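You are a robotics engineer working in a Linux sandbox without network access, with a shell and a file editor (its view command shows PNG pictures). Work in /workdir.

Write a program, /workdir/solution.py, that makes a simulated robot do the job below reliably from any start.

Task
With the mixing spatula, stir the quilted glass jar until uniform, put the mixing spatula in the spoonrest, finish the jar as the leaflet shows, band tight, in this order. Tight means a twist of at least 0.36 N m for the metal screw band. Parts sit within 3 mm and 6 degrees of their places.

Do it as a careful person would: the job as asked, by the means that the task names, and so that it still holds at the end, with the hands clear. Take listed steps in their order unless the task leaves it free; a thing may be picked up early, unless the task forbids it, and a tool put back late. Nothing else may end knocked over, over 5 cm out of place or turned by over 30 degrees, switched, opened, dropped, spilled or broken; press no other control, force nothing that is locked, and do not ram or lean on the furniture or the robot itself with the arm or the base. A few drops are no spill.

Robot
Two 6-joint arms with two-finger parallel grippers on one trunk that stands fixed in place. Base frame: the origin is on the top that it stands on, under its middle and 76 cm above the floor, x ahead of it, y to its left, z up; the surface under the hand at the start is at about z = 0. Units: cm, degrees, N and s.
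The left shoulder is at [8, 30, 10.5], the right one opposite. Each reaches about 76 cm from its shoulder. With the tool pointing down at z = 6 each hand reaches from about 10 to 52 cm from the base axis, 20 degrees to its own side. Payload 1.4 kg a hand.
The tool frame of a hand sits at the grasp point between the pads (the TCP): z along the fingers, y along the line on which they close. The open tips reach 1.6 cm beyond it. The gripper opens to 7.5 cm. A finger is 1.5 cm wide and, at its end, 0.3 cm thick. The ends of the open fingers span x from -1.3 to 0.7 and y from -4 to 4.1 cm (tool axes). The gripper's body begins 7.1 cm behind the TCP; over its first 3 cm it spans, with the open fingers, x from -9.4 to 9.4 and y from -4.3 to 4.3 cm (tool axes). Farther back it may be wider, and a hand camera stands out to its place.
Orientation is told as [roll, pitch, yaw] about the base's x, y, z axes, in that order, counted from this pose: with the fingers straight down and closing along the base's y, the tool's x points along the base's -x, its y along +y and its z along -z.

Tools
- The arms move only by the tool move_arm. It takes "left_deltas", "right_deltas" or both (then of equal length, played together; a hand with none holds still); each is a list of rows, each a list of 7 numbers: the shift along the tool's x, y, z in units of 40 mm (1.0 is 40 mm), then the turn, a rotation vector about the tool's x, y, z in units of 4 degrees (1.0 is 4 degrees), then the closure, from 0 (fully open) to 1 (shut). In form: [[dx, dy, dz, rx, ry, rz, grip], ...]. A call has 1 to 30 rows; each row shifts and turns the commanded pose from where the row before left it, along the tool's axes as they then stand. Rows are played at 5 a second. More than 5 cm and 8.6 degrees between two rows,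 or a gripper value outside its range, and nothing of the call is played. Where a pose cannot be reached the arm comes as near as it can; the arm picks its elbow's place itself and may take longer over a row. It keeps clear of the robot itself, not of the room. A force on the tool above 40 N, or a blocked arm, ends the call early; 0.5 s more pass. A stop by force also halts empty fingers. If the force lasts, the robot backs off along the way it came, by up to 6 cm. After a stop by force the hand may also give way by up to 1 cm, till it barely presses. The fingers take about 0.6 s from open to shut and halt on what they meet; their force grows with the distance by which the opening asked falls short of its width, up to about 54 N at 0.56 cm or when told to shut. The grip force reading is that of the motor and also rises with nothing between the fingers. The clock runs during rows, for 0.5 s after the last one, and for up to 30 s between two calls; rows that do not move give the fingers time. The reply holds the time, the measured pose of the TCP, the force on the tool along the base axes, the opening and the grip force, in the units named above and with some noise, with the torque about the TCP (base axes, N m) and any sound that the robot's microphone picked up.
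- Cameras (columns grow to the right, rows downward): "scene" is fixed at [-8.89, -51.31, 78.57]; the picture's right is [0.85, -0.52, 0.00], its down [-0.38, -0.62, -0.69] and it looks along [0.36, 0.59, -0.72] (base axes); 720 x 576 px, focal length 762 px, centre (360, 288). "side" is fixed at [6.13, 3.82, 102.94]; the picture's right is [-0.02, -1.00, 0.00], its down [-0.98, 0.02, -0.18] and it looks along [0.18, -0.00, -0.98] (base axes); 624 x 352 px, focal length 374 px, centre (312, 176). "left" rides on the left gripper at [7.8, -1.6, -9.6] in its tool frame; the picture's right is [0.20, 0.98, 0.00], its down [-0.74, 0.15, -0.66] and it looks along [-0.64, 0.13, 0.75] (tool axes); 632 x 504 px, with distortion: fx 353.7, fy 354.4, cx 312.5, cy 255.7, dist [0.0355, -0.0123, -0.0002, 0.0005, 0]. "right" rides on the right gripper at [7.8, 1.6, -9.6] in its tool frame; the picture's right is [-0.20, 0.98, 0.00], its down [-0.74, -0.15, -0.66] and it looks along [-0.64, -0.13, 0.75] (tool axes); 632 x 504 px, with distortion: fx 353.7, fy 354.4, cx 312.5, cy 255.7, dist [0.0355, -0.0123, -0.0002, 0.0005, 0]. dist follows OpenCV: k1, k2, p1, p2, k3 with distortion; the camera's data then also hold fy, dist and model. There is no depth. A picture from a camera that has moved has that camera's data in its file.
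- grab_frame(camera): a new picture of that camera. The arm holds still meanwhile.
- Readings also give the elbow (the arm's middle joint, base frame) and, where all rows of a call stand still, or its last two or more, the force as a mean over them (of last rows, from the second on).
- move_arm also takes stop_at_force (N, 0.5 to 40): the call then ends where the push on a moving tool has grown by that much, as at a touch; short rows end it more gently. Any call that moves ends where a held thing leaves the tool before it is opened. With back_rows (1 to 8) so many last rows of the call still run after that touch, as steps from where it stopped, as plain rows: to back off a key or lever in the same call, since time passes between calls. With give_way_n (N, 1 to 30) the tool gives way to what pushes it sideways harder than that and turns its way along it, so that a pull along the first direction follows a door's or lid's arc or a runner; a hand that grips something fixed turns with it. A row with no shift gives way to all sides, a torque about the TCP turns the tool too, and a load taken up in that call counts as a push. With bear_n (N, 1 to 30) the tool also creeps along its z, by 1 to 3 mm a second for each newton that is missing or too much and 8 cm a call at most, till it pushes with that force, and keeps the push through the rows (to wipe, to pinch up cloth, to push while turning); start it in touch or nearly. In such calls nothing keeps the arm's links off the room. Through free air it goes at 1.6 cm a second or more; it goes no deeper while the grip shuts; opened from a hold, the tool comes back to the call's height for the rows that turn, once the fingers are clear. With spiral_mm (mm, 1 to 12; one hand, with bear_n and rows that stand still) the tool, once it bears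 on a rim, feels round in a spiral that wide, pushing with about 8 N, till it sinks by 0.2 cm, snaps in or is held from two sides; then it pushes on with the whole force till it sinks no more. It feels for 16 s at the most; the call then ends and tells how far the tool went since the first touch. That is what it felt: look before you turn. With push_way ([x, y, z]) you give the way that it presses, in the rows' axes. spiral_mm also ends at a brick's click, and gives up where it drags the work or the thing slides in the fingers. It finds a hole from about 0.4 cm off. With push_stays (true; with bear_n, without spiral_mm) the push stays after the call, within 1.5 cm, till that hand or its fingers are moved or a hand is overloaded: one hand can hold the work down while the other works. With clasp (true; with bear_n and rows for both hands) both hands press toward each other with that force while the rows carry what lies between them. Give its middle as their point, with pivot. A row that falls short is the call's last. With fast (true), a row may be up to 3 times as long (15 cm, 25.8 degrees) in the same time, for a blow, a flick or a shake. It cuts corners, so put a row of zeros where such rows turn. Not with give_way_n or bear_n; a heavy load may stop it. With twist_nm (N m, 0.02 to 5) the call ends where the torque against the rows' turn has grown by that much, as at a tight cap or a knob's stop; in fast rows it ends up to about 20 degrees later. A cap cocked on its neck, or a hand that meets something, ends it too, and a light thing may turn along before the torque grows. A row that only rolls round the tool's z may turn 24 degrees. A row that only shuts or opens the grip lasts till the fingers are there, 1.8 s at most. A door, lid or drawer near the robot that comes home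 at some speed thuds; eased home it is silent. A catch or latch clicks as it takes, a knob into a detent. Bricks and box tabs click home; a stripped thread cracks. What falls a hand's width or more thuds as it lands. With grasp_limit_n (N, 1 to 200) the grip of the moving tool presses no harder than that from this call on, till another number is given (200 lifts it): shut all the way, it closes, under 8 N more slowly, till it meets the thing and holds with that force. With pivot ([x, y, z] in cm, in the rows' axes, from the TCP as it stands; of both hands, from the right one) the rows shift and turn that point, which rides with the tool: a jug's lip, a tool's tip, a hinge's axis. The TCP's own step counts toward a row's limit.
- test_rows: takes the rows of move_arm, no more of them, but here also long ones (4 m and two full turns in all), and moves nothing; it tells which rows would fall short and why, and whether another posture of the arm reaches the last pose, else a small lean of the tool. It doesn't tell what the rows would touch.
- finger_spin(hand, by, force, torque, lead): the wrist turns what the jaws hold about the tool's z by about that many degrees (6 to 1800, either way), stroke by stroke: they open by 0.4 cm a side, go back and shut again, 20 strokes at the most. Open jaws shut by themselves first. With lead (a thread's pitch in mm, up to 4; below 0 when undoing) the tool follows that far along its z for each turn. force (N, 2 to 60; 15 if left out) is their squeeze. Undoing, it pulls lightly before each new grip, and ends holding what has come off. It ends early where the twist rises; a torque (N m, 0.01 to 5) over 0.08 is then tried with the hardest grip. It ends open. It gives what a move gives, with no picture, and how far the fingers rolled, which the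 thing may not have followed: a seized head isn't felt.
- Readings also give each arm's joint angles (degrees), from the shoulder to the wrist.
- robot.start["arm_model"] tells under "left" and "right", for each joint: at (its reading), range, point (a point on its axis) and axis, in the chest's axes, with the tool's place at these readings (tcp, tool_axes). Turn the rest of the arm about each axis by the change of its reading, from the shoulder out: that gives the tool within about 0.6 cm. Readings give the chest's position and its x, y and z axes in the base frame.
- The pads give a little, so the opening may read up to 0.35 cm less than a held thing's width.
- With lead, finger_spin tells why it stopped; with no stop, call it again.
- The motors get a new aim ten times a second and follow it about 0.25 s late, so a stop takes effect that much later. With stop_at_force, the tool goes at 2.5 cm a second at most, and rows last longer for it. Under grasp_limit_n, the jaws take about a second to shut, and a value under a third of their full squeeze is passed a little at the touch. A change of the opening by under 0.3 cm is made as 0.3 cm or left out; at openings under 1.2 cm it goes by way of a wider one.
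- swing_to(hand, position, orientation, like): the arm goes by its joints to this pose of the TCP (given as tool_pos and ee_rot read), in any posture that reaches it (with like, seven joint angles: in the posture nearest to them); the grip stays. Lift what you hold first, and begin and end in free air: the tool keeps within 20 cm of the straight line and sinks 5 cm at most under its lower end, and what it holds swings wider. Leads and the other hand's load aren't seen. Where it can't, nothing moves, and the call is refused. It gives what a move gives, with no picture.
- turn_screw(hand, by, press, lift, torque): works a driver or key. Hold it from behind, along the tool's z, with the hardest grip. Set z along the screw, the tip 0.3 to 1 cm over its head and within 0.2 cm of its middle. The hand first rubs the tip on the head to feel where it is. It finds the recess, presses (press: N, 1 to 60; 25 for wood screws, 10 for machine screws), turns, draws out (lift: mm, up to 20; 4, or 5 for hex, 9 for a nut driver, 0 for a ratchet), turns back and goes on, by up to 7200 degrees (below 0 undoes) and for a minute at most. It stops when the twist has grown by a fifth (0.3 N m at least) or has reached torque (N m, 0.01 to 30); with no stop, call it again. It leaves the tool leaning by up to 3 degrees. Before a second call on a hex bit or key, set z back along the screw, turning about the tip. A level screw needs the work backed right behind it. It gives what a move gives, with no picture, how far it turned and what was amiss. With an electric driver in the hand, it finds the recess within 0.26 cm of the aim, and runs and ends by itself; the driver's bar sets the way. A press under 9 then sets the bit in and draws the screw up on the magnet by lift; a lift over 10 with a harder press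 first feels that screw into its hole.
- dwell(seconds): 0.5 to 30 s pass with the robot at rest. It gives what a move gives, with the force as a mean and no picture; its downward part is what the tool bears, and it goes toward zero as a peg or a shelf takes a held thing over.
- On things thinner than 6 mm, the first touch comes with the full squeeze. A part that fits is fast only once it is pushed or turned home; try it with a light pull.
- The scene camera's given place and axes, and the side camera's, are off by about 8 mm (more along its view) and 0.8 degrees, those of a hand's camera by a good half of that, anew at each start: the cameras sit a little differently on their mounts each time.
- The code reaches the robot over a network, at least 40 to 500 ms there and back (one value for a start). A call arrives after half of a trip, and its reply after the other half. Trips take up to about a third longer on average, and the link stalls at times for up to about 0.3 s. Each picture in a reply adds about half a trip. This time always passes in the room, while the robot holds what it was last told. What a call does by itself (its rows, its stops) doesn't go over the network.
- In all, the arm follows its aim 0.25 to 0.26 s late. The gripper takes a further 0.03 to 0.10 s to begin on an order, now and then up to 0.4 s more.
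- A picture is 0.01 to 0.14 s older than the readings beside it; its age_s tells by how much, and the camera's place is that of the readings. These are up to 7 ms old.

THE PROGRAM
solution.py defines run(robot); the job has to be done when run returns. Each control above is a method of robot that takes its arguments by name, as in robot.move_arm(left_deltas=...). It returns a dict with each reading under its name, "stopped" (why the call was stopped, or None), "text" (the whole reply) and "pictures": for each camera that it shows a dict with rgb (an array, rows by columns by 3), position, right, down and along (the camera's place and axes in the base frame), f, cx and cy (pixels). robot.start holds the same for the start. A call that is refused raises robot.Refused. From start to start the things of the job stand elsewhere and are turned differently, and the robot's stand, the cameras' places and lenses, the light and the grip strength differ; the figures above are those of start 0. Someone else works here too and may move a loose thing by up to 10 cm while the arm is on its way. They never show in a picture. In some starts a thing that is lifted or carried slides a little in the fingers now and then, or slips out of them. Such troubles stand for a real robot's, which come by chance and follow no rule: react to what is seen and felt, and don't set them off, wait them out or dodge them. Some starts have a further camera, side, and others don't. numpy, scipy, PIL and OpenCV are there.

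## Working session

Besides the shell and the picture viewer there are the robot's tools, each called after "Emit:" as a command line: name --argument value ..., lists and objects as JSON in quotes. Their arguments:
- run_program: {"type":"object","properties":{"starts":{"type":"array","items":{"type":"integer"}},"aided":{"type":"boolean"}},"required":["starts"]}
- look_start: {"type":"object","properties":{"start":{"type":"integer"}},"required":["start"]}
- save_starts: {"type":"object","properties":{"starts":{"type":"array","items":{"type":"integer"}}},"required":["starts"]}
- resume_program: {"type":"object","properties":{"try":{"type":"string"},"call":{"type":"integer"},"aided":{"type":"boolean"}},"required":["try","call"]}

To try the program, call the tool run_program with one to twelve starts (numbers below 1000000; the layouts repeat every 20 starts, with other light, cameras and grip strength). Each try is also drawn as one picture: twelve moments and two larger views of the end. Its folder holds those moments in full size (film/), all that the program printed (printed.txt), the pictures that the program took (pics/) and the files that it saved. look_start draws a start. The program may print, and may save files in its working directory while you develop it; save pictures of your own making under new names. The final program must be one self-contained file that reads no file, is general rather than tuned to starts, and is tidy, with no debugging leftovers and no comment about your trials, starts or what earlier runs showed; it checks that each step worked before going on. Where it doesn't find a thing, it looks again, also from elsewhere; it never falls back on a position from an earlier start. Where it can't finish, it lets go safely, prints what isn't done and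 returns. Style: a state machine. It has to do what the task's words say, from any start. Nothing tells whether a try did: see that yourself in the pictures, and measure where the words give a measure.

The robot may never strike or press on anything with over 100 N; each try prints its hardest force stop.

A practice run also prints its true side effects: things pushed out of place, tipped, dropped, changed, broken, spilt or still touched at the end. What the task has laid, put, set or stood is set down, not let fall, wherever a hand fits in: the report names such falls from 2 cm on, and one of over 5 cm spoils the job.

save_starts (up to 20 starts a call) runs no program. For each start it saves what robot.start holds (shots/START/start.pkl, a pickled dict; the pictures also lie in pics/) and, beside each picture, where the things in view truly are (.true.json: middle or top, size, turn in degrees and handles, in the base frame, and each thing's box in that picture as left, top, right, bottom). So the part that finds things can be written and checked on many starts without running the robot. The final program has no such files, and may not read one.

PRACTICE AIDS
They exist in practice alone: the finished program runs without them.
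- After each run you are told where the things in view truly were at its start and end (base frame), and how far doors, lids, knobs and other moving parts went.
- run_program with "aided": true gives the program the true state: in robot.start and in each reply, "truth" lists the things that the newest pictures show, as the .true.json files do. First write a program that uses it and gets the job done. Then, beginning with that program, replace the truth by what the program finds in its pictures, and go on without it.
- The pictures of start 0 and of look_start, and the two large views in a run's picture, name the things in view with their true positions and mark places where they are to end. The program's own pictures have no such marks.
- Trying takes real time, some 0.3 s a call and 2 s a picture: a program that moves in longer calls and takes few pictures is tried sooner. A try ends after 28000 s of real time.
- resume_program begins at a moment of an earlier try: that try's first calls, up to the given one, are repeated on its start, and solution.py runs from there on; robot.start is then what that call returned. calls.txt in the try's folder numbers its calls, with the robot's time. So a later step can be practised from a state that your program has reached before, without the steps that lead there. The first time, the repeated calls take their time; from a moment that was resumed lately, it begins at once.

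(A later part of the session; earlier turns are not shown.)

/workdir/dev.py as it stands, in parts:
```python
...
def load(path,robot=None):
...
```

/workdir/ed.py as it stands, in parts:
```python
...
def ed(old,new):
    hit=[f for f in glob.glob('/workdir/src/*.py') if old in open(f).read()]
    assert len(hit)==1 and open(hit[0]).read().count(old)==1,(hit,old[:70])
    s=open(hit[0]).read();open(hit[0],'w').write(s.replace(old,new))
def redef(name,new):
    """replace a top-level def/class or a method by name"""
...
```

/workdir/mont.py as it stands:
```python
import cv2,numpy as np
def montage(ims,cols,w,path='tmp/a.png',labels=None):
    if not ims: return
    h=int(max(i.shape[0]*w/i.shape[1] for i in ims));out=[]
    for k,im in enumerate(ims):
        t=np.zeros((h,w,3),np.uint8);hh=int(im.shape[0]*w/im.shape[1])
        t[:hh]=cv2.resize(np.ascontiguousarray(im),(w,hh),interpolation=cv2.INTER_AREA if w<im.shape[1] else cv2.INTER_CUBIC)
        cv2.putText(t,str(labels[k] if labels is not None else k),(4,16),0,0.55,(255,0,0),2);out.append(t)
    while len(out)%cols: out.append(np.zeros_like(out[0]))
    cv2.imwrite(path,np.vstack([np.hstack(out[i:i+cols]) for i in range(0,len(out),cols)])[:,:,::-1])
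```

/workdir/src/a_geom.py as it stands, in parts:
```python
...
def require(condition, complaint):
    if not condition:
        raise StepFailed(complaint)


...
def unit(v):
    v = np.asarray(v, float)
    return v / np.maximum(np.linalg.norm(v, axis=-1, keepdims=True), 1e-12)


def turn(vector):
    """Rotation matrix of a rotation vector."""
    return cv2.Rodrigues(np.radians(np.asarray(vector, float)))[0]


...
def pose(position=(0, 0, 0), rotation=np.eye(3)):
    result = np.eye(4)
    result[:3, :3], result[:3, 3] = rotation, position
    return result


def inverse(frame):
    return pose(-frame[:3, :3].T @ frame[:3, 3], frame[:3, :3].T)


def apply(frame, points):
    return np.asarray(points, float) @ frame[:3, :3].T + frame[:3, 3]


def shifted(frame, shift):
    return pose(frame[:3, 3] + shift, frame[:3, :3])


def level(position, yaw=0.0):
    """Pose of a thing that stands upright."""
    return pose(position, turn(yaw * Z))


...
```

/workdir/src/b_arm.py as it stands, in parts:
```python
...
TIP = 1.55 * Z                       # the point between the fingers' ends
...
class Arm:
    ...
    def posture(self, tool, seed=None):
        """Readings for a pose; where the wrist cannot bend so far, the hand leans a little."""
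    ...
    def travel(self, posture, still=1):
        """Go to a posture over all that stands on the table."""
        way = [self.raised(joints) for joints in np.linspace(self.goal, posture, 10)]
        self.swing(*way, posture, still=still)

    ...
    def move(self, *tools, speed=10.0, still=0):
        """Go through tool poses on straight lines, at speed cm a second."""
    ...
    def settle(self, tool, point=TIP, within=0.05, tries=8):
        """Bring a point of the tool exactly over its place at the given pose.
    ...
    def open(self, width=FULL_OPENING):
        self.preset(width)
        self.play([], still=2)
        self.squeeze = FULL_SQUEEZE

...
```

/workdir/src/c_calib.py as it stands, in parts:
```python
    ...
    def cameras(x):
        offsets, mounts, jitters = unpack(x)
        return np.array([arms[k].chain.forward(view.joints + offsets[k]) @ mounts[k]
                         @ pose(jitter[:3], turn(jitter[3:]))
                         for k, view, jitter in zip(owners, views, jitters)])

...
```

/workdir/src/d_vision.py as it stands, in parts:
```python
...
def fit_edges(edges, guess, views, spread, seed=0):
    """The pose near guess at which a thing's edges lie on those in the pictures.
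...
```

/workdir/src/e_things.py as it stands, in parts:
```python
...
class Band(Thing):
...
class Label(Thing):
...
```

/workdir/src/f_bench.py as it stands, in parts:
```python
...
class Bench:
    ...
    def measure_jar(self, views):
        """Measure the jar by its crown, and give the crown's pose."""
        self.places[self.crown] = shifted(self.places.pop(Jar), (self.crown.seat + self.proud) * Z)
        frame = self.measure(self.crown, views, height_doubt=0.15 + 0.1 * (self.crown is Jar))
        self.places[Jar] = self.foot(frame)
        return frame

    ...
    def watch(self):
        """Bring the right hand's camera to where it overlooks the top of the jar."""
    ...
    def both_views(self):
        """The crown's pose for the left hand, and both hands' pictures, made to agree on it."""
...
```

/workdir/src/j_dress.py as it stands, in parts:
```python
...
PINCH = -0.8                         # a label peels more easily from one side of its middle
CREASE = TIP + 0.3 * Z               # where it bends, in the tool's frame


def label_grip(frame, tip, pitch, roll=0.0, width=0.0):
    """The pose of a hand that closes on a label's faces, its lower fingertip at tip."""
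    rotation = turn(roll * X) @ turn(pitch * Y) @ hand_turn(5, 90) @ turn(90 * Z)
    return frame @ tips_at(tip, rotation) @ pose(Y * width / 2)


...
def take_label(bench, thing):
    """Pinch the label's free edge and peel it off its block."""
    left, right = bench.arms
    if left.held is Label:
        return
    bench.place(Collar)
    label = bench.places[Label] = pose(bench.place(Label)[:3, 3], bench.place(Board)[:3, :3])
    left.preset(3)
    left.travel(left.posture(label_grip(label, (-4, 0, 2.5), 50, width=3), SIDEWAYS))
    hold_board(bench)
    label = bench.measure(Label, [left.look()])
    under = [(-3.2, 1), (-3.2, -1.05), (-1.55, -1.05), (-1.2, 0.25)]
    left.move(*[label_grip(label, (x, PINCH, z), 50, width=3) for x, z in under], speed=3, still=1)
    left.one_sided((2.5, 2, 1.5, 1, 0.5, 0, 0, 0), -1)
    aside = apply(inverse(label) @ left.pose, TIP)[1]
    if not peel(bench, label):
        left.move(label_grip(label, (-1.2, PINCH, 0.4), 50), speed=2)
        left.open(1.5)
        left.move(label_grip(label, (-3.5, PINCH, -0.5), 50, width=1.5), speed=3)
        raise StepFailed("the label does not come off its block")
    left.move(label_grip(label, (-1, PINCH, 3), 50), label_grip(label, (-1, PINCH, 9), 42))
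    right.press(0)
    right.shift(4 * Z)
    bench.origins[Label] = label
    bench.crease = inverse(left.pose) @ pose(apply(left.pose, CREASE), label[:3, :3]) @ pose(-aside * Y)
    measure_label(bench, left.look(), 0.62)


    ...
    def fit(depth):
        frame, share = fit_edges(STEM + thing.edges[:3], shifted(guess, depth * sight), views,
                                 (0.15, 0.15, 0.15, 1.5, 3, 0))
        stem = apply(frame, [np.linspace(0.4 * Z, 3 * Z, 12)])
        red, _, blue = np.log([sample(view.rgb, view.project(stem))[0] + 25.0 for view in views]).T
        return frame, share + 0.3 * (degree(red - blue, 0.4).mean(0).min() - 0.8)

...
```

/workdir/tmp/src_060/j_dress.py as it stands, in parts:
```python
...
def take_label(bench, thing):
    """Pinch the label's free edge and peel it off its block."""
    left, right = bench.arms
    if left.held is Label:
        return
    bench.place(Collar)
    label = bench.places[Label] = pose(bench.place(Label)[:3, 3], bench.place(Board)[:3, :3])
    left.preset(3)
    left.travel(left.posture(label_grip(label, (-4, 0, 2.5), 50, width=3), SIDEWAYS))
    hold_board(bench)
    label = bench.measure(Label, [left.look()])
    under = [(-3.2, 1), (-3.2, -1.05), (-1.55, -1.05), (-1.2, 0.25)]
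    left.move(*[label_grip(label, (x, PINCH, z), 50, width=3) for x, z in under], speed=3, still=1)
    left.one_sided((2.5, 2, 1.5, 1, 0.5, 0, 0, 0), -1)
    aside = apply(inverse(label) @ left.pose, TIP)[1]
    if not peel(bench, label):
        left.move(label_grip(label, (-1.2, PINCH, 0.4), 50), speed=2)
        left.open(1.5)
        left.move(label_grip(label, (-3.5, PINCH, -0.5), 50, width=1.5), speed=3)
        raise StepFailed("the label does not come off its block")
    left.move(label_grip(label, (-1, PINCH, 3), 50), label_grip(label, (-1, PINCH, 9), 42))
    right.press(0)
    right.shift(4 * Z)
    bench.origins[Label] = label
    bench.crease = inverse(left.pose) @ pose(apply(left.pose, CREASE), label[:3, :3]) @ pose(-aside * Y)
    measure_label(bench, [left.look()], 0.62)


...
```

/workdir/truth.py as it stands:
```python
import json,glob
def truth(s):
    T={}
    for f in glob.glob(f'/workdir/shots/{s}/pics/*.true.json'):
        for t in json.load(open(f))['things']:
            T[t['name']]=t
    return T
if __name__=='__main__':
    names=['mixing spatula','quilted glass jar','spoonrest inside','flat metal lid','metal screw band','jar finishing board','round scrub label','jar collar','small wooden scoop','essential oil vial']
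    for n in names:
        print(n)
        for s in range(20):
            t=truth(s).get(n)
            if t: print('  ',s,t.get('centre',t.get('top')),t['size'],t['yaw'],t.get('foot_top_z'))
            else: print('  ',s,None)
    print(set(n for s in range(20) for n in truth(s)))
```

```bash
cd /workdir && cat > tmp/l1.py <<'E'
import sys;sys.path.insert(0,'/workdir')
from wrap import *
D=pickle.load(open('tmp/lab.pkl','rb'))
for r,out,fin,seen in D:
    print(r[4:],'final',fin[:2].round(2),'seen',seen[:2].round(2))
    for o in out:
        p=-np.degrees(np.arcsin(o['tool'][2,2]));s=-np.degrees(np.arcsin(o['Fo'][2,0]));sj=-np.degrees(np.arcsin(o['joint'][2,0]))
        print('    n%d pitch %2.0f slope obs %3.0f joint %3.0f true %2d bend %3.0f  T %s q%.2f'%(o['n'],p,s,sj,o['tilt'],p-s,o['T'].round(1),o['q']))
E
python tmp/l1.py; cat meas.py | head -60; cat dev.py
```

```text
start15 final [ 0.1 -0.1] seen [ 0.12 -0.02]
    n278 pitch 55 slope obs -30 joint -26 true 29 bend  86  T [-0.3  0.   5.7] q0.73
    n281 pitch 79 slope obs  19 joint  17 true 30 bend  60  T [-0.2  0.1  2.8] q0.78
    n287 pitch 67 slope obs  22 joint  20 true 30 bend  46  T [0.  0.  2.8] q0.80
    n292 pitch 53 slope obs  26 joint  26 true 31 bend  27  T [0.  0.1 2.8] q0.81
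    n299 pitch 32 slope obs  21 joint  24 true 23 bend  10  T [-0.1  0.1  2.7] q0.82
start27 final [0.2 0. ] seen [ 0.15 -0.07]
    n275 pitch 55 slope obs -26 joint -25 true 27 bend  81  T [ 0.1 -0.5  5.5] q0.68
    n278 pitch 79 slope obs  25 joint  21 true 32 bend  54  T [-0.3 -0.1  2.8] q0.70
    n283 pitch 64 slope obs  21 joint  21 true 28 bend  44  T [0.  0.  2.7] q0.67
    n286 pitch 49 slope obs  21 joint  21 true 26 bend  28  T [0.  0.1 2.6] q0.70
    n290 pitch 34 slope obs  25 joint  24 true 26 bend   9  T [-0.1  0.   2.5] q0.71
start33 final [-0.1  0. ] seen [-0.08 -0.08]
    n277 pitch 55 slope obs  31 joint  31 true 30 bend  24  T [-0.3  0.   4.9] q0.78
    n280 pitch 30 slope obs   6 joint   5 true  7 bend  24  T [0.2 0.2 3.5] q0.77
    n284 pitch 30 slope obs   6 joint  18 true  7 bend  24  T [0.1 0.2 2.7] q0.77
    n288 pitch 27 slope obs   3 joint   3 true  5 bend  24  T [ 0.1 -0.2  3.1] q0.78
    n297 pitch 30 slope obs   8 joint   5 true  8 bend  22  T [0.  0.1 2.6] q0.78
start34 final [0.1 0. ] seen [0.12 0.06]
    n300 pitch 55 slope obs -30 joint -29 true 31 bend  85  T [ 0.  -0.3  5.8] q0.75
    n303 pitch 79 slope obs  20 joint  18 true 31 bend  59  T [-0.2  0.1  2.8] q0.79
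    n308 pitch 66 slope obs  20 joint  19 true 28 bend  46  T [0.2 0.  2.7] q0.83
start40 final [ 0.4 -0.5] seen [ 0.38 -0.15]
    n307 pitch 55 slope obs -11 joint -11 true 11 bend  66  T [ 0.  -0.4  5.4] q0.79
    n310 pitch 71 slope obs  32 joint  32 true 38 bend  40  T [-0.5  0.   3. ] q0.78
    n314 pitch 45 slope obs  21 joint  25 true 25 bend  23  T [0.  0.  2.6] q0.81
    n317 pitch 27 slope obs  14 joint  12 true 14 bend  14  T [-0.1  0.2  2.4] q0.82
    n322 pitch 27 slope obs  14 joint  15 true 15 bend  13  T [0.  0.  2.6] q0.82
start41 final [0.2 0. ] seen [0.15 0.03]
    n275 pitch 55 slope obs   0 joint  -2 true  3 bend  55  T [-0.1 -0.1  5.6] q0.78
    n278 pitch 63 slope obs  22 joint  23 true 24 bend  41  T [-0.3  0.   3.5] q0.81
    n286 pitch 45 slope obs   5 joint   6 true  7 bend  40  T [0.1 0.  2.8] q0.81
start42 final [-0.1  0.2] seen [-0.07  0.03]
    n279 pitch 55 slope obs -36 joint -27 true 33 bend  91  T [-0.3 -0.1  5.9] q0.61
    n282 pitch 79 slope obs  21 joint  16 true 29 bend  58  T [-0.1  0.   2.8] q0.62
    n289 pitch 68 slope obs  13 joint  16 true 27 bend  56  T [0.1 0.  2.7] q0.67
    n293 pitch 58 slope obs  25 joint  22 true 28 bend  33  T [0.1 0.  2.7] q0.61
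    n300 pitch 41 slope obs  19 joint  23 true 24 bend  22  T [0.1 0.  2.5] q0.65
start43 final [0.1 0.1] seen [0.15 0.02]
    n276 pitch 55 slope obs -23 joint -25 true 27 bend  78  T [ 0.1 -0.5  5.7] q0.75
    n279 pitch 79 slope obs  27 joint  21 true 33 bend  52  T [-0.1  0.   2.9] q0.77
    n283 pitch 63 slope obs  20 joint  20 true 28 bend  44  T [0.1 0.  2.7] q0.79
    n286 pitch 49 slope obs  20 joint  20 true 25 bend  29  T [0.  0.  2.6] q0.79
    n289 pitch 34 slope obs  22 joint  24 true 23 bend  12  T [-0.1  0.1  2.7] q0.81
start45 final [0. 0.] seen [0.03 0.02]
    n277 pitch 55 slope obs -22 joint -25 true 28 bend  77  T [-0.4  0.1  5.6] q0.71
    n280 pitch 79 slope obs   5 joint   5 true  4 bend  74  T [0.  0.2 2.9] q0.69
    n288 pitch 79 slope obs  16 joint  11 true 24 bend  63  T [0.1 0.  2.6] q0.79
start50 final [ 0.1 -0.1] seen [ 0.08 -0.04]
    n277 pitch 55 slope obs -23 joint -25 true 26 bend  78  T [-0.3  0.   5.6] q0.59
    n280 pitch 79 slope obs  29 joint  23 true 34 bend  50  T [-0.1  0.1  2.9] q0.60
    n286 pitch 61 slope obs  23 joint  21 true 27 bend  39  T [0.  0.1 2.7] q0.62
    n295 pitch 45 slope obs  21 joint  17 true 20 bend  24  T [0.  0.  2.8] q0.67
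start52 final [0.1 0.1] seen [0.06 0.07]
    n277 pitch 55 slope obs -26 joint -25 true 30 bend  81  T [ 0.1 -0.1  5.8] q0.77
    n280 pitch 79 slope obs  21 joint  19 true 31 bend  58  T [0.  0.  2.8] q0.84
    n284 pitch 65 slope obs  22 joint  21 true 28 bend  43  T [0.2 0.  2.8] q0.86
    n290 pitch 50 slope obs  19 joint  18 true 21 bend  30  T [0.1 0.  2.7] q0.85
start57 final [ 0.1 -0.1] seen [ 0.05 -0.13]
    n356 pitch 55 slope obs -14 joint -14 true 15 bend  69  T [ 0.  -0.2  5.5] q0.66
    n359 pitch 74 slope obs  35 joint  31 true 38 bend  39  T [-0.3 -0.1  3. ] q0.58
    n363 pitch 49 slope obs  21 joint  15 true 26 bend  28  T [0.  0.  2.6] q0.62
    n369 pitch 40 slope obs  25 joint  22 true 24 bend  15  T [-0.6 -0.1  2.5] q0.55
    n374 pitch 27 slope obs  18 joint  20 true 18 bend   9  T [-0.1  0.1  2.5] q0.62
from dev import *
def closeups():
    rig=load('006_start8/cal')['rig'];out=[]
    for d in pickle.load(open('/workdir/runs/004_start8/data.pkl','rb'))['data']:
        arm=getattr(rig,d['side']);arm.note(d['r']);v=View(d['pic'],arm.pose@arm.mount);v.tool=arm.pose;v.opening=arm.opening;out.append(v)
    return out
def plane(v,o,a,b,ra,rb,ppc,grid=1):
    A,B=np.meshgrid(np.arange(ra[0],ra[1],1/ppc),np.arange(rb[1],rb[0],-1/ppc))
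    uv=v.project(np.array(o)+A[...,None]*a+B[...,None]*b).astype(np.float32)
    im=cv2.remap(v.rgb,uv[...,0],uv[...,1],cv2.INTER_CUBIC)
    if grid:
      for x in np.arange(np.ceil(ra[0]),ra[1],grid):
        for y in np.arange(np.ceil(rb[0]),rb[1],grid): cv2.circle(im,(int(round((x-ra[0])*ppc)),int(round((rb[1]-y)*ppc))),1,(255,0,0),-1)
        cv2.putText(im,'%g'%x,(int((x-ra[0])*ppc)-5,im.shape[0]-4),0,.35,(255,255,0),1)
      for y in np.arange(np.ceil(rb[0]),rb[1],grid): cv2.putText(im,'%g'%y,(2,int((rb[1]-y)*ppc)+4),0,.35,(255,255,0),1)
    return im
def upright(v,xy,r,rb,ppc):
    o=np.r_[xy,0];a=unit(np.cross(o-v.camera[:3,3],Z));return plane(v,o,a,Z,(-r,r),rb,ppc)
def row(ims,path='tmp/a.png'):
    def h(ims):
        H=max(i.shape[0] for i in ims);return np.hstack([np.pad(i,((0,H-i.shape[0]+4),(0,4),(0,0))) for i in ims])
    rows=[h(r) for r in (ims if isinstance(ims[0],list) else [ims])];W=max(r.shape[1] for r in rows)
    cv2.imwrite('/workdir/'+path,np.vstack([np.pad(r,((0,0),(0,W-r.shape[1]),(0,0))) for r in rows])[:,:,::-1])
def overlay(v,edges,frame,size=420,pad=25):
    eye=apply(inverse(frame),v.camera[:3,3]);P=v.project(apply(frame,np.vstack([e.seen_from(eye)[0] for e in edges])))
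    Q=np.clip(P,0,(632,504));c=(Q.min(0)+Q.max(0))/2;h=(Q.max(0)-Q.min(0)).max()/2+pad;s=size/2/h
    im=cv2.warpAffine(v.rgb,np.array([[s,0,size/2-s*c[0]],[0,s,size/2-s*c[1]]]),(size,size),flags=cv2.INTER_CUBIC)
    ok=sample(clear_mask(v),P[None],cv2.INTER_NEAREST)[0]
    for p,o in zip((P-c)*s+size/2,ok):
        if abs(p).max()<5000: cv2.circle(im,tuple((p*16).astype(int)),12,(255,0,0) if o else (0,80,255),-1,cv2.LINE_AA,4)
    return im
def rzmap(items,rr,zz,ppc=80,arc=(0,180)):
    Rg,Zg=np.meshgrid(np.arange(*rr,1/ppc),np.arange(zz[1],zz[0],-1/ppc));tot=0;n=1e-6
    for v,F in items:
        im=cv2.GaussianBlur(np.log(v.rgb+np.float32(25)),(0,0),.7);g=np.sqrt(((cv2.Sobel(im,5,1,0)/8)**2+(cv2.Sobel(im,5,0,1)/8)**2).mean(2));g=g/(g+.06);m=np.float32(clear_mask(v))
        h=heading(apply(inverse(F),v.camera[:3,3]))
        for a in np.arange(-175,180,10):
            if not arc[0]<=abs(a)<=arc[1]: continue
            uv=v.project(apply(F,Rg[...,None]*direction(a+h)+Zg[...,None]*Z));w=sample(m,uv).min();tot=tot+w*sample(g,uv,cv2.INTER_CUBIC);n+=w
    im=tot/n;im=cv2.applyColorMap(np.uint8(255*(im-im.min())/np.ptp(im)),cv2.COLORMAP_TURBO)[:,:,::-1].copy()
    for r in np.arange(np.ceil(rr[0]*2)/2,rr[1],.5):
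        for z in np.arange(np.ceil(zz[0]*2)/2,zz[1],.5):
            p=(int((r-rr[0])*ppc),int((zz[1]-z)*ppc));cv2.circle(im,p,1,(255,255,255),-1)
            if r%1==0 and z%1==0: cv2.putText(im,'%g,%g'%(r,z),p,0,.35,(255,255,255),1)
    return im
def radial(items,z,rr,arc,y=0):
    r=np.arange(*rr,.02);tot=0;n=1e-6
    for v,F in items:
        im=cv2.GaussianBlur(np.log(v.rgb+np.float32(25)),(0,0),.6);m=np.float32(clear_mask(v));e=apply(inverse(F),v.camera[:3,3])-Y*y
        a=np.arange(-177.5,180,5);a=np.radians(a[(abs(a)>=arc[0])&(abs(a)<=arc[1])]+heading(e))
        uv=v.project(apply(F,np.stack([np.outer(np.cos(a),r),np.outer(np.sin(a),r)+y,np.full((len(a),len(r)),z)],-1)))
        g=np.linalg.norm(np.gradient(sample(im,uv,cv2.INTER_CUBIC),axis=1),axis=2)/1.73/np.linalg.norm(np.gradient(uv,axis=1),axis=2);g=g/(g+.04);w=sample(m,uv).min(1);tot=tot+w@g;n+=w.sum()
    p=tot/n;k=[i for i in range(1,len(r)-1) if p[i]>p[i-1] and p[i]>=p[i+1]];k=sorted(sorted(k,key=lambda i:-p[i])[:5])
    return ' '.join('%.2f(%d)'%(r[i],100*p[i]) for i in k)
"""dev harness: loads src/*.py into module 'core'"""
import sys,types,glob,pickle,os,time,traceback
sys.path.insert(0,'/workdir')
core=types.ModuleType('core');sys.modules['core']=core
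for f in sorted(glob.glob('/workdir/src/*.py')): exec(compile(open(f).read(),f,'exec'),core.__dict__)
from core import *
from mont import montage
np.set_printoptions(precision=2,suppress=True,linewidth=220)
_log=None
def log(*a):
    global _log
    if _log is None: _log=open('log.txt','a')
    print(*[round(float(x),2) if isinstance(x,(float,np.floating)) else x for x in a],file=_log,flush=True)
core.log=log
STD=('stopped','text','t','truth','pictures','chest position','chest axes','taken')
class Proxy:
    def __init__(s,robot,n=0): s.r=robot;s.n=n;s.start=robot.start;s.Refused=robot.Refused;s.truth={};s.take(robot.start);s.t=0;s.hook=None
    def take(s,rep):
        for t in rep.get('truth') or []: s.truth[t['name']]=t
    def __getattr__(s,name):
        if name.startswith('__'): raise AttributeError(name)
        def f(**kw):
            s.n+=1
            try: rep=getattr(s.r,name)(**kw)
            except s.Refused as e: log('#',s.n,name,'REFUSED',e);raise
            s.take(rep);s.t=rep.get('t',s.t);s.last=rep
            ex={k:v for k,v in rep.items() if k not in STD and not k.startswith(('left_','right_')) and 'joints allow' not in k and 'stops so far' not in k and name!='test_rows'}
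            if ex or rep['stopped']: log('#',s.n,name,rep['stopped'] or '',ex)
            if s.hook: s.hook(name,kw,rep)
            return rep
        return f
    def T(s,key):
        if not any(key in k for k in s.truth): return dict(yaw=None)
        t=[v for k,v in s.truth.items() if key in k][0];return t
    def say(s,*keys): return ' | '.join(f"{k} {s.T(k).get('centre')} y{s.T(k)['yaw']} t{s.T(k).get('tilt')}" for k in keys)
def save(name,rig,**extra):
    r=rig.robot;rig.robot=None
    pickle.dump(dict(rig=rig,n=r.n,truth=r.truth,**extra),open(name+'.pkl','wb'));rig.robot=r
    log('saved',name,'call',r.n);print('saved',name,'call',r.n)
def load(path,robot=None):
    d=pickle.load(open(f'/workdir/runs/{path}.pkl','rb'))
    for a in (d['rig'].left,d['rig'].right):
        if not hasattr(a,'aim'): a.aim=None
        if not hasattr(a,'push'): a.push=0.;a.push_point=TIP;a.held=None;a.hold=np.eye(4)
    if type(robot).__name__=='Fake': robot.adopt(d['rig'])
    if robot is not None:
        p=Proxy(robot,d['n']);p.truth={**d['truth'],**p.truth};d['rig'].robot=p
    return d
def fixed(robot,cam='scene'):
    p=robot.grab_frame(camera=cam)['pictures'][cam];return View(p,stated_camera(p))
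SURVEY={'left':[(0,-10,95,75,90,-30),(-5,-30,110,75,90,-90),(25,-25,110,80,115,-95),(40,0,110,80,135,-80),(40,-5,95,80,115,-100),(80,-25,125,75,140,-95),(35,-20,105,82,90,0),(-5,-10,115,75,45,50),(0,-25,120,80,45,80),(5,-20,100,75,65,60),(10,10,85,80,65,90),(25,-15,120,30,70,100),(45,-5,90,80,75,85),(40,-15,95,75,95,95)],
'right':[(0,-10,95,75,90,-30),(-5,-30,110,75,90,-90),(50,-10,115,55,125,-100),(55,10,75,80,105,-100),(75,-5,105,75,135,-95),(60,-15,105,80,120,-75),(35,-20,105,82,90,0),(40,0,90,80,65,80),(15,15,90,80,40,65),(20,0,110,70,45,90),(-5,-15,115,70,40,85),(10,-20,125,35,40,75),(25,-25,120,65,50,85),(5,-30,110,80,60,70)]}
PARK=(0,-20,105,70,90,0)
def view_pose(arm,point,toward,dist,roll,pixel=(0,-0.3)):
    """tool pose: camera at point - toward*dist, point at normalised pixel"""
    ray=arm.mount[:3,:3]@unit([*pixel,1]);R0=hand_turn(roll,0);a=R0@ray;b=unit(toward)
    R=turn(unit(np.cross(a,b))*np.degrees(np.arccos(a@b)))@R0
    return pose(np.array(point)-b*dist-R@arm.mount[:3,3],R)
```

```bash
cd /workdir && cat > tmp/l2.py <<'E'
import sys;sys.path.insert(0,'/workdir')
from wrap import *
D=pickle.load(open('tmp/lab.pkl','rb'))
for r,out,fin,seen in D:
    print(r[4:],'final',fin[:2].round(2))
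    for o in out:
        p=-np.degrees(np.arcsin(o['tool'][2,2]));J=o['joint'];b=o['band']
        cr=(o['tool']@o['cr'])[:3,3]
        Fo=o['Fo'];sight=unit(cr-o['c2']);P=shifted(Fo,sight*(sight@(cr-apply(Fo,-.8*X))))
        s=np.radians(o['tilt'])*np.sign(-J[2,0]);Tc=o['T']+.8*np.array([-np.cos(s),0,np.sin(s)])-.18*Z
        print('    p%2.0f s%3.0f/%2d far z %.2f| crease T %s joint %s proj %s nominal %s'%(p,-np.degrees(np.arcsin(J[2,0])),o['tilt'],(apply(J,2.4*X)-b)[2],Tc.round(1),(apply(J,-.8*X)-b).round(2),(apply(P,-.8*X)-b).round(2),(cr-b).round(2)))
E
python tmp/l2.py | sed -E 's/ +/ /g'
```

```text
start15 final [ 0.1 -0.1]
 p55 s-26/29 far z 6.83| crease T [-1. 0. 5.1] joint [-0.93 -0.02 5.41] proj [-0.88 -0.04 5.26] nominal [-0.94 0.01 5.36]
 p79 s 17/30 far z 1.41| crease T [-0.9 0.1 3. ] joint [-1. 0.06 2.35] proj [-0.97 -0.08 2.52] nominal [-0.93 0.08 2.71]
 p67 s 20/30 far z 1.42| crease T [-0.7 0. 3. ] joint [-0.79 -0.02 2.52] proj [-0.77 -0.14 2.65] nominal [-0.8 0.01 2.85]
 p53 s 26/31 far z 1.44| crease T [-0.7 0.1 3. ] joint [-0.76 -0.03 2.85] proj [-0.78 -0.12 2.93] nominal [-1.08 0.09 3.33]
 p32 s 24/23 far z 1.78| crease T [-0.8 0.1 2.8] joint [-0.74 -0.09 3.1 ] proj [-0.8 0.01 2.96] nominal [-0.89 0.09 3.1 ]
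start27 final [0.2 0. ]
 p55 s-25/27 far z 6.58| crease T [-0.6 -0.5 5. ] joint [-0.51 -0.44 5.24] proj [-0.47 -0.42 5.13] nominal [-0.57 -0.32 5.32]
 p79 s 21/32 far z 1.41| crease T [-1. -0.1 3. ] joint [-1.16 -0.11 2.53] proj [-1.08 -0.14 2.79] nominal [-1.06 0.02 2.97]
 p64 s 21/28 far z 1.32| crease T [-0.7 0. 2.9] joint [-0.76 0.02 2.47] proj [-0.76 -0.08 2.56] nominal [-0.8 0.15 2.86]
 p49 s 21/26 far z 1.43| crease T [-0.7 0.1 2.8] joint [-0.73 -0.01 2.61] proj [-0.77 -0.05 2.67] nominal [-1.11 0.24 3.16]
 p34 s 24/26 far z 1.53| crease T [-0.8 0. 2.7] joint [-0.81 -0.16 2.82] proj [-0.81 0.02 2.68] nominal [-1.36 0.26 3.19]
start33 final [-0.1 0. ]
 p55 s 31/30 far z 3.59| crease T [-1. 0. 5.1] joint [-0.94 -0.29 5.24] proj [-0.99 -0.02 5.03] nominal [-1.11 0.15 5.33]
 p30 s 5/ 7 far z 3.07| crease T [-0.6 0.2 3.4] joint [-0.62 0.13 3.38] proj [-0.68 0.19 3.18] nominal [-1.06 0.35 3.53]
 p30 s 18/ 7 far z 1.74| crease T [-0.7 0.2 2.6] joint [-0.74 0.24 2.74] proj [-0.75 0.16 2.41] nominal [-1.21 0.33 2.79]
 p27 s 3/ 5 far z 2.76| crease T [-0.7 -0.2 3. ] joint [-0.7 -0.26 2.95] proj [-0.73 -0.19 2.75] nominal [-1.2 -0.03 3.13]
 p30 s 5/ 8 far z 2.12| crease T [-0.8 0.1 2.5] joint [-0.81 -0.02 2.42] proj [-0.82 0.08 2.37] nominal [-1.29 0.24 2.75]
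start34 final [0.1 0. ]
 p55 s-29/31 far z 7.02| crease T [-0.7 -0.3 5.2] joint [-0.67 -0.27 5.47] proj [-0.66 -0.21 5.41] nominal [-0.67 -0.19 5.43]
 p79 s 18/31 far z 1.42| crease T [-0.9 0.1 3. ] joint [-1.06 0.1 2.41] proj [-1.04 -0.01 2.55] nominal [-0.96 0.18 2.75]
 p66 s 19/28 far z 1.42| crease T [-0.5 0. 2.9] joint [-0.67 -0.02 2.46] proj [-0.66 -0.09 2.55] nominal [-0.69 0.09 2.78]
start40 final [ 0.4 -0.5]
 p55 s-11/11 far z 5.68| crease T [-0.8 -0.4 5.1] joint [-0.57 -0.43 5.07] proj [-0.6 -0.46 5.06] nominal [-0.71 -0.32 5.29]
 p71 s 32/38 far z 1.36| crease T [-1.1 0. 3.3] joint [-1.14 0.03 3.07] proj [-1.15 -0.08 3.15] nominal [-1.12 0.12 3.4 ]
 p45 s 25/25 far z 1.53| crease T [-0.7 0. 2.8] joint [-0.6 -0.11 2.88] proj [-0.71 -0.09 2.7 ] nominal [-0.82 0.13 3.01]
 p27 s 12/14 far z 1.75| crease T [-0.9 0.2 2.4] joint [-0.8 0.2 2.43] proj [-0.85 0.29 2.41] nominal [-1.28 0.42 2.71]
 p27 s 15/15 far z 1.56| crease T [-0.8 0. 2.6] joint [-0.73 0.39 2.36] proj [-0.67 0.02 2.68] nominal [-0.83 0.12 2.84]
start41 final [0.2 0. ]
 p55 s -2/ 3 far z 5.25| crease T [-0.9 -0.1 5.4] joint [-0.66 -0.06 5.14] proj [-0.84 -0.14 5.2 ] nominal [-1.04 0.09 5.63]
 p63 s 23/24 far z 2.18| crease T [-1. 0. 3.6] joint [-1.02 -0.01 3.44] proj [-1.04 -0.07 3.47] nominal [-1.08 0.01 3.58]
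 p45 s 6/ 7 far z 2.14| crease T [-0.7 0. 2.7] joint [-0.66 -0.01 2.49] proj [-0.67 -0.05 2.5 ] nominal [-1.05 0.09 2.81]
start42 final [-0.1 0.2]
 p55 s-27/33 far z 7.05| crease T [-1. -0.1 5.3] joint [-1.08 -0.04 5.57] proj [-0.9 -0.13 5.28] nominal [-1.02 -0.09 5.39]
 p79 s 16/29 far z 1.39| crease T [-0.8 0. 3. ] joint [-1.04 -0. 2.29] proj [-0.98 -0.07 2.63] nominal [-0.99 -0.06 2.66]
 p68 s 16/27 far z 1.43| crease T [-0.6 0. 2.9] joint [-0.79 -0.01 2.33] proj [-0.49 -0.28 2.26] nominal [-0.78 -0.04 2.66]
 p58 s 22/28 far z 1.33| crease T [-0.6 0. 2.9] joint [-0.75 0.06 2.53] proj [-0.37 -0. 2.59] nominal [-0.79 0. 2.75]
 p41 s 23/24 far z 1.40| crease T [-0.6 0. 2.6] joint [-0.31 -0.2 2.68] proj [-0.44 -0.2 2.47] nominal [-0.79 -0.07 2.75]
start43 final [0.1 0.1]
 p55 s-25/27 far z 6.63| crease T [-0.6 -0.5 5.2] joint [-0.62 -0.48 5.27] proj [-0.7 -0.41 5.33] nominal [-0.7 -0.43 5.31]
 p79 s 21/33 far z 1.42| crease T [-0.8 0. 3.2] joint [-1.04 0. 2.57] proj [-0.94 -0.02 2.82] nominal [-0.92 0.07 2.92]
 p63 s 20/28 far z 1.35| crease T [-0.6 0. 2.9] joint [-0.74 -0. 2.47] proj [-0.74 -0.1 2.55] nominal [-0.76 0.08 2.79]
 p49 s 20/25 far z 1.44| crease T [-0.7 0. 2.8] joint [-0.79 -0.08 2.56] proj [-0.8 -0.12 2.59] nominal [-1.19 0.12 3.03]
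 p34 s 24/23 far z 1.72| crease T [-0.8 0.1 2.8] joint [-0.78 -0.14 3.01] proj [-0.84 -0. 2.86] nominal [-0.95 0.14 3.08]
start45 final [0. 0.]
 p55 s-25/28 far z 6.76| crease T [-1.1 0.1 5. ] joint [-1.05 -0.03 5.39] proj [-1.07 0.12 5.32] nominal [-1.35 0.15 5.51]
 p79 s 5/ 4 far z 2.76| crease T [-0.8 0.2 2.8] joint [-0.79 0.16 3.06] proj [-0.79 0.2 3.02] nominal [-0.81 0.18 2.99]
 p79 s 11/24 far z 1.43| crease T [-0.6 0. 2.7] joint [-0.77 0.04 2.05] proj [-0.74 -0.02 2.33] nominal [-0.7 -0. 2.34]
start50 final [ 0.1 -0.1]
 p55 s-25/26 far z 6.63| crease T [-1. 0. 5.1] joint [-0.85 -0.02 5.29] proj [-0.91 0.01 5.29] nominal [-0.98 0.04 5.36]
 p79 s 23/34 far z 1.39| crease T [-0.8 0.1 3.2] joint [-0.92 0.06 2.64] proj [-0.89 -0.04 2.85] nominal [-0.86 0.08 2.99]
 p61 s 21/27 far z 1.37| crease T [-0.7 0.1 2.9] joint [-0.74 0.02 2.54] proj [-0.75 -0.08 2.65] nominal [-0.79 0.04 2.81]
 p45 s 17/20 far z 1.82| crease T [-0.8 0. 2.9] joint [-0.65 -0.07 2.75] proj [-0.6 -0.12 2.84] nominal [-0.74 -0.07 2.95]
start52 final [0.1 0.1]
 p55 s-25/30 far z 6.88| crease T [-0.6 -0.1 5.2] joint [-0.7 -0.14 5.5 ] proj [-0.68 -0.05 5.44] nominal [-0.65 -0.1 5.36]
 p79 s 19/31 far z 1.42| crease T [-0.7 0. 3. ] joint [-0.91 0.03 2.45] proj [-0.87 -0.05 2.58] nominal [-0.81 0.04 2.67]
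 p65 s 21/28 far z 1.44| crease T [-0.5 0. 3. ] joint [-0.65 0.03 2.6 ] proj [-0.64 -0.03 2.67] nominal [-0.61 0.06 2.75]
 p50 s 18/21 far z 1.72| crease T [-0.6 0. 2.8] joint [-0.67 -0.1 2.73] proj [-0.68 -0.09 2.75] nominal [-1.15 0.08 3.15]
start57 final [ 0.1 -0.1]
 p55 s-14/15 far z 5.90| crease T [-0.8 -0.2 5.1] joint [-0.55 -0.27 5.14] proj [-0.57 -0.15 5.06] nominal [-0.76 -0.01 5.34]
 p74 s 31/38 far z 1.33| crease T [-0.9 -0.1 3.3] joint [-1.01 -0.17 2.96] proj [-0.89 -0.13 3.06] nominal [-1.01 0.08 3.36]
 p49 s 15/26 far z 1.77| crease T [-0.7 0. 2.8] joint [-0.16 0.16 2.57] proj [-0.42 -0.03 2.34] nominal [-1.05 0.28 2.94]
 p40 s 22/24 far z 1.48| crease T [-1.3 -0.1 2.6] joint [-1.28 -0.18 2.67] proj [-1.35 -0.06 2.5 ] nominal [-1.85 0.19 3.01]
 p27 s 20/18 far z 1.50| crease T [-0.9 0.1 2.6] joint [-0.75 0.13 2.57] proj [-0.78 0.31 2.36] nominal [-1.28 0.58 2.88]
```

```bash
cd /workdir && sed -n '/^def measure_label/,/^def hold_board/p;/^def aim_label/,/^def smooth/p' tmp/src_060/j_dress.py; sed -n '/^def let_go/,/^def [a-z_]*(/p' src/g_take.py; cat src/g_take.py | sed -n 1,102p; cat ed.py; cat tmp/d.py
```

```text
def measure_label(bench, views, least):
    """See how the label stands in the hand: peeling leaves a crease that slowly springs back."""
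    arm = bench.left
    bent = [arm.pose @ bench.crease @ pose(0, turn(-bend * Y)) @ pose(0.8 * X)
            for bend in range(-40, 51, 15)]
    fits = [fit_edges(Label.front, guess, views, (0.25, 0.2, 0.2, 4, 7, 0)) for guess in bent]
    label, share = max(fits, key=lambda fit: fit[1])
    arm.held, arm.hold = Label if share > least else None, inverse(arm.pose) @ label
    require(arm.held, "the label is not in the hand")


def hold_board(bench):
def aim_label(bench):
    """Bring the label's far edge exactly over its place, watched by both cameras."""
    def landing(label):
        far = apply(label, 2.4 * X)
        return np.array([far[0] - 2.45, label[1, 3], min(far[2], label[2, 3])])

    arm = bench.left
    bench.watch()
    bench.measure_jar([bench.right.look()])
    top = level(bench.places[Jar][:3, 3] + Label.seat * Z)
    arm.travel(arm.posture(label_grip(top, (-1, PINCH, 4.5), 55), arm.goal), still=2)
    for count in range(5):
        measure_label(bench, bench.both_views()[1], 0.5)
        top, label = level(bench.places[Jar][:3, 3] + Label.seat * Z), arm.pose @ arm.hold
        if count > 1 and apart(pose(landing(label)), top) < 0.055 * count:
            break
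        pitch = np.degrees(np.arcsin(label[2, 0]) - np.arcsin(arm.pose[2, 2])) + 6
        tool = label_grip(top, (0, 0, 0), np.clip(pitch, 27, 80))
        tool = shifted(tool, top[:3, 3] + (1.0 if count else 1.7) * Z - landing(tool @ arm.hold))
        arm.move(tool, speed=3, still=1)
        if count:
            arm.settle(tool, arm.hold[:3, 3])
    return top


def stick_label(bench, thing):
    """Set the label's far edge on the lid, lay the rest down and press it on."""
    arm, top = bench.left, aim_label(bench)
    arm.dip(apply(arm.pose, CREASE)[2] - top[2, 3] - 0.2)
    x, y, _ = apply(inverse(top) @ arm.pose, CREASE)
    arm.held = None
    arm.move(label_grip(top, (x, y, 0.1), 94), speed=3, still=1)
    arm.dip(0.3)
    arm.press(9)
    arm.one_sided((0.4, 0.8, 0.8, 1.2, 1.6, 1.6, 1.6), 1)
    let_go(arm, 1.6, 1.5)


def smooth_label(bench, thing):
def let_go(arm, width, lift):
    """Ease the push and the squeeze, so that nothing springs; then open and rise."""
    arm.press(0, arm.push_point)
    if arm.closure == 1 and arm.opening > 0.3:
        arm.shut(1)
    arm.open(width)
    arm.shift(lift * Z, speed=4, still=1)


def set_down(bench, arm, place):
# ---------------------------------------------------------------- taking and letting go

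def over(arm, tool, height):
    """The pose that high over another, or as high as the arm can hold it."""
    while height > 2 and arm.margin(shifted(tool, height * Z)) < 2:
        height -= 1
    return shifted(tool, height * Z)


def pick_up(bench, thing, grasps):
    """Grip a thing after two closer looks at it, and lift it."""
    arm = bench.arm_for(thing)
    bench.place(thing)
    grasp = bench.best_grasp(arm, thing, grasps)
    entry = pose(thing.entry * X) @ grasp
    beside = SLEEVE if thing in (Scoop, Vial) else ()
    arm.preset(thing.room)
    arm.travel(arm.posture(over(arm, bench.places[thing] @ entry, 7)))
    place = bench.measure(thing, [arm.look()], 0.45, beside)
    arm.move(shifted(place @ entry, 2 * Z), speed=6, still=1)
    place = bench.measure(thing, [arm.look()], 0.2, beside)
    short = arm.land(place @ entry, 1.7)
    require(short < 0.8, f"the fingers did not get down beside the {thing.name}")
    if thing.entry:
        arm.move(place @ grasp, speed=3, still=1)
    arm.shut(thing.squeeze)
    require(abs(arm.opening - thing.width) < 0.3, f"the fingers missed the {thing.name}")
    hold = inverse(arm.pose) @ place
    off_centre = (hold @ grasp)[1, 3]
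    arm.held, arm.hold, bench.origins[thing] = thing, shifted(hold, -off_centre * Y), place
    arm.askew = False
    del bench.places[thing]
    arm.move(over(arm, arm.target, 4), speed=4)


def take(bench, thing):
    """Have a thing in the hand; one that has turned in the fingers is set down and taken anew."""
    arm = bench.arm_for(thing)
    if arm.held and arm.askew:
        put_back(bench, arm)
    if not arm.held:
        pick_up(bench, thing, [thing.grasp])


def let_go(arm, width, lift):
    """Ease the push and the squeeze, so that nothing springs; then open and rise."""
    arm.press(0, arm.push_point)
    if arm.closure == 1 and arm.opening > 0.3:
        arm.shut(1)
    arm.open(width)
    arm.shift(lift * Z, speed=4, still=1)


def set_down(bench, arm, place):
    """Lower what a hand holds onto a place, let go, and see that it lies there."""
    thing, tool = arm.held, place @ inverse(arm.hold)
    arm.land(shifted(tool, -0.3 * Z), 2)
    bench.places[thing] = place
    let_go(arm, thing.room, 3)
    return bench.measure(thing, [arm.look()])


def put_back(bench, arm):
    """Set what a hand holds down where it was taken."""
    place = bench.origins[arm.held]
    arm.travel(arm.posture(over(arm, place @ inverse(arm.hold), 5)))
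    set_down(bench, arm, place)


def back_away(arm):
    """Get a hand out of whatever it was doing; what it carries, it keeps."""
    arm.anchor()
    if arm.held:
        way = Z
    else:
        way = -arm.pose[:3, 2]
        if arm.closure == 1 and arm.opening > 0.3:
            arm.open(arm.opening + 1.2)
    length = 4
    while length and arm.chain.margin(arm.joints_for(shifted(arm.target, length * way), arm.goal)) < 0:
        length -= 1
    arm.shift(length * way, speed=4)


def hook(arm, top, radius, tilt, twist=0.0):
    """Put a held ring over a rim: come down tilted, catch the rim with its low side, level it.

    top is the rim's pose, with the low side at its -x; twist is the ring's turn against it.
    """
    def tool(angle, slack, depth):
        ring = top @ pose((-radius - slack, 0, -depth), turn(-angle * Y)) @ level(radius * X, twist)
        return ring @ inverse(arm.hold)

    slack, depth = tilt / 22, tilt / 25
    arm.move(tool(tilt, slack, -1.5), speed=6)
    arm.move(tool(tilt, slack, depth), speed=3)
    arm.move(tool(tilt, -0.4, depth), tool(tilt / 2, -0.4, depth), tool(0, -0.3, depth),
             tool(0, 0, depth + 0.1), speed=1.2, still=1)
    arm.dip(0.8, arm.hold[:3, 3])
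    return top[2, 3] - (arm.pose @ arm.hold)[2, 3]


import glob
def ed(old,new):
    hit=[f for f in glob.glob('/workdir/src/*.py') if old in open(f).read()]
    assert len(hit)==1 and open(hit[0]).read().count(old)==1,(hit,old[:70])
    s=open(hit[0]).read();open(hit[0],'w').write(s.replace(old,new))
def redef(name,new):
    """replace a top-level def/class or a method by name"""
    import re
    for f in glob.glob('/workdir/src/*.py'):
        L=open(f).read().split('\n')
        for i,l in enumerate(L):
            m=re.match(r'( *)(def|class) %s\b'%name,l)
            if m:
                j=i+1
                while j<len(L) and (not L[j].strip() or len(L[j])-len(L[j].lstrip())>len(m[1])): j+=1
                if new:
                    while not L[j-1].strip(): j-=1
                open(f,'w').write('\n'.join(L[:i]+(new.strip('\n').split('\n') if new else [])+L[j:]));return
    raise KeyError(name)
import sys;sys.path.insert(0,'/workdir')
import dry2
dry2.BEND=float(sys.argv[2]);dry2.dry(int(sys.argv[1]))
```

```bash
cd /workdir && cp -r src tmp/src_061
cat > tmp/e1.py <<'E'
import sys;sys.path.insert(0,'/workdir')
from ed import *
redef('measure_label','''
def measure_label(bench, views, least):
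    """See how the label stands in the hand: peeling leaves a crease that may spring back."""
    arm = bench.left
    crease = arm.pose @ bench.crease
    bent = [crease @ pose(0, turn(-bend * Y)) @ pose(-FOLD) for bend in range(-40, 51, 15)]
    fits = [fit_edges(Label.front, guess, views, (0.25, 0.2, 0.2, 4, 7, 0)) for guess in bent]
    label, share = max(fits, key=lambda fit: fit[1])
    arm.held, arm.hold = Label if share > least else None, inverse(arm.pose) @ label
    require(arm.held, "the label is not in the hand")
''')
ed('''CREASE = TIP + 0.3 * Z               # where it bends, in the tool's frame
''','''FOLD = -0.8 * X                      # where it bends, in its own frame
CREASE = TIP + 0.3 * Z               # and in the tool's
''')
ed('measure_label(bench, left.look(), 0.62)','measure_label(bench, [left.look()], 0.62)')
redef('landing','')
redef('aim_label','''
def aim_label(bench):
    """Bring the label's crease exactly over its place, watched by both cameras.

    Its far edge may rest and slide on the lid meanwhile: only its face sticks.
    """
    def look():
        measure_label(bench, bench.both_views()[1], 0.5)
        return level(bench.places[Jar][:3, 3] + Label.seat * Z), apply(arm.hold, FOLD)

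    def hovering(pitch):
        tool = label_grip(top, FOLD + 1.8 * Z, pitch)
        return shifted(tool, (apply(top, FOLD) - apply(tool, crease)) * (1, 1, 0))

    arm = bench.left
    bench.watch()
    top = level(bench.measure_jar([bench.right.look()])[:3, 3] + (Label.seat - Band.seat) * Z)
    arm.travel(arm.posture(label_grip(top, (-1, PINCH, 4.5), 55), arm.goal), still=2)
    top, crease = look()
    arm.move(hovering(45), hovering(78), speed=3, still=1)
    for count in range(1, 5):
        top, crease = look()
        error = (apply(top, FOLD) - apply(arm.pose, crease)) * (1, 1, 0)
        if np.linalg.norm(error) < 0.04 * count:
            break
        arm.settle(shifted(arm.pose, error), crease, 0.04)
    return top
''')
E
python tmp/e1.py && grep -n "proud" src/*.py && cat dry2.py | grep -n -i "label" 
```

```text
src/f_bench.py:30:        self.proud, self.twist = 0.0, 0.0    # how high the band stands over its seat, and how tight
src/f_bench.py:95:        self.places[self.crown] = shifted(self.places.pop(Jar), (self.crown.seat + self.proud) * Z)
src/i_close.py:84:    bench.crown, bench.proud = Band, 0.6
src/i_close.py:116:    if bench.proud > 0.5:
src/i_close.py:122:    bench.proud = max(0, bench.proud - Band.pitch * angle / 360)
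src/i_close.py:148:    require(bench.proud < 0.25, "the band binds before it is down")
7:KEY={'jar':'quilted','lid':'flat metal','band':'screw band','label':'scrub label','collar':'collar','scoop':'scoop','vial':'vial','spatula':'spatula','spoonrest':'spoonrest','board':'board'}
```

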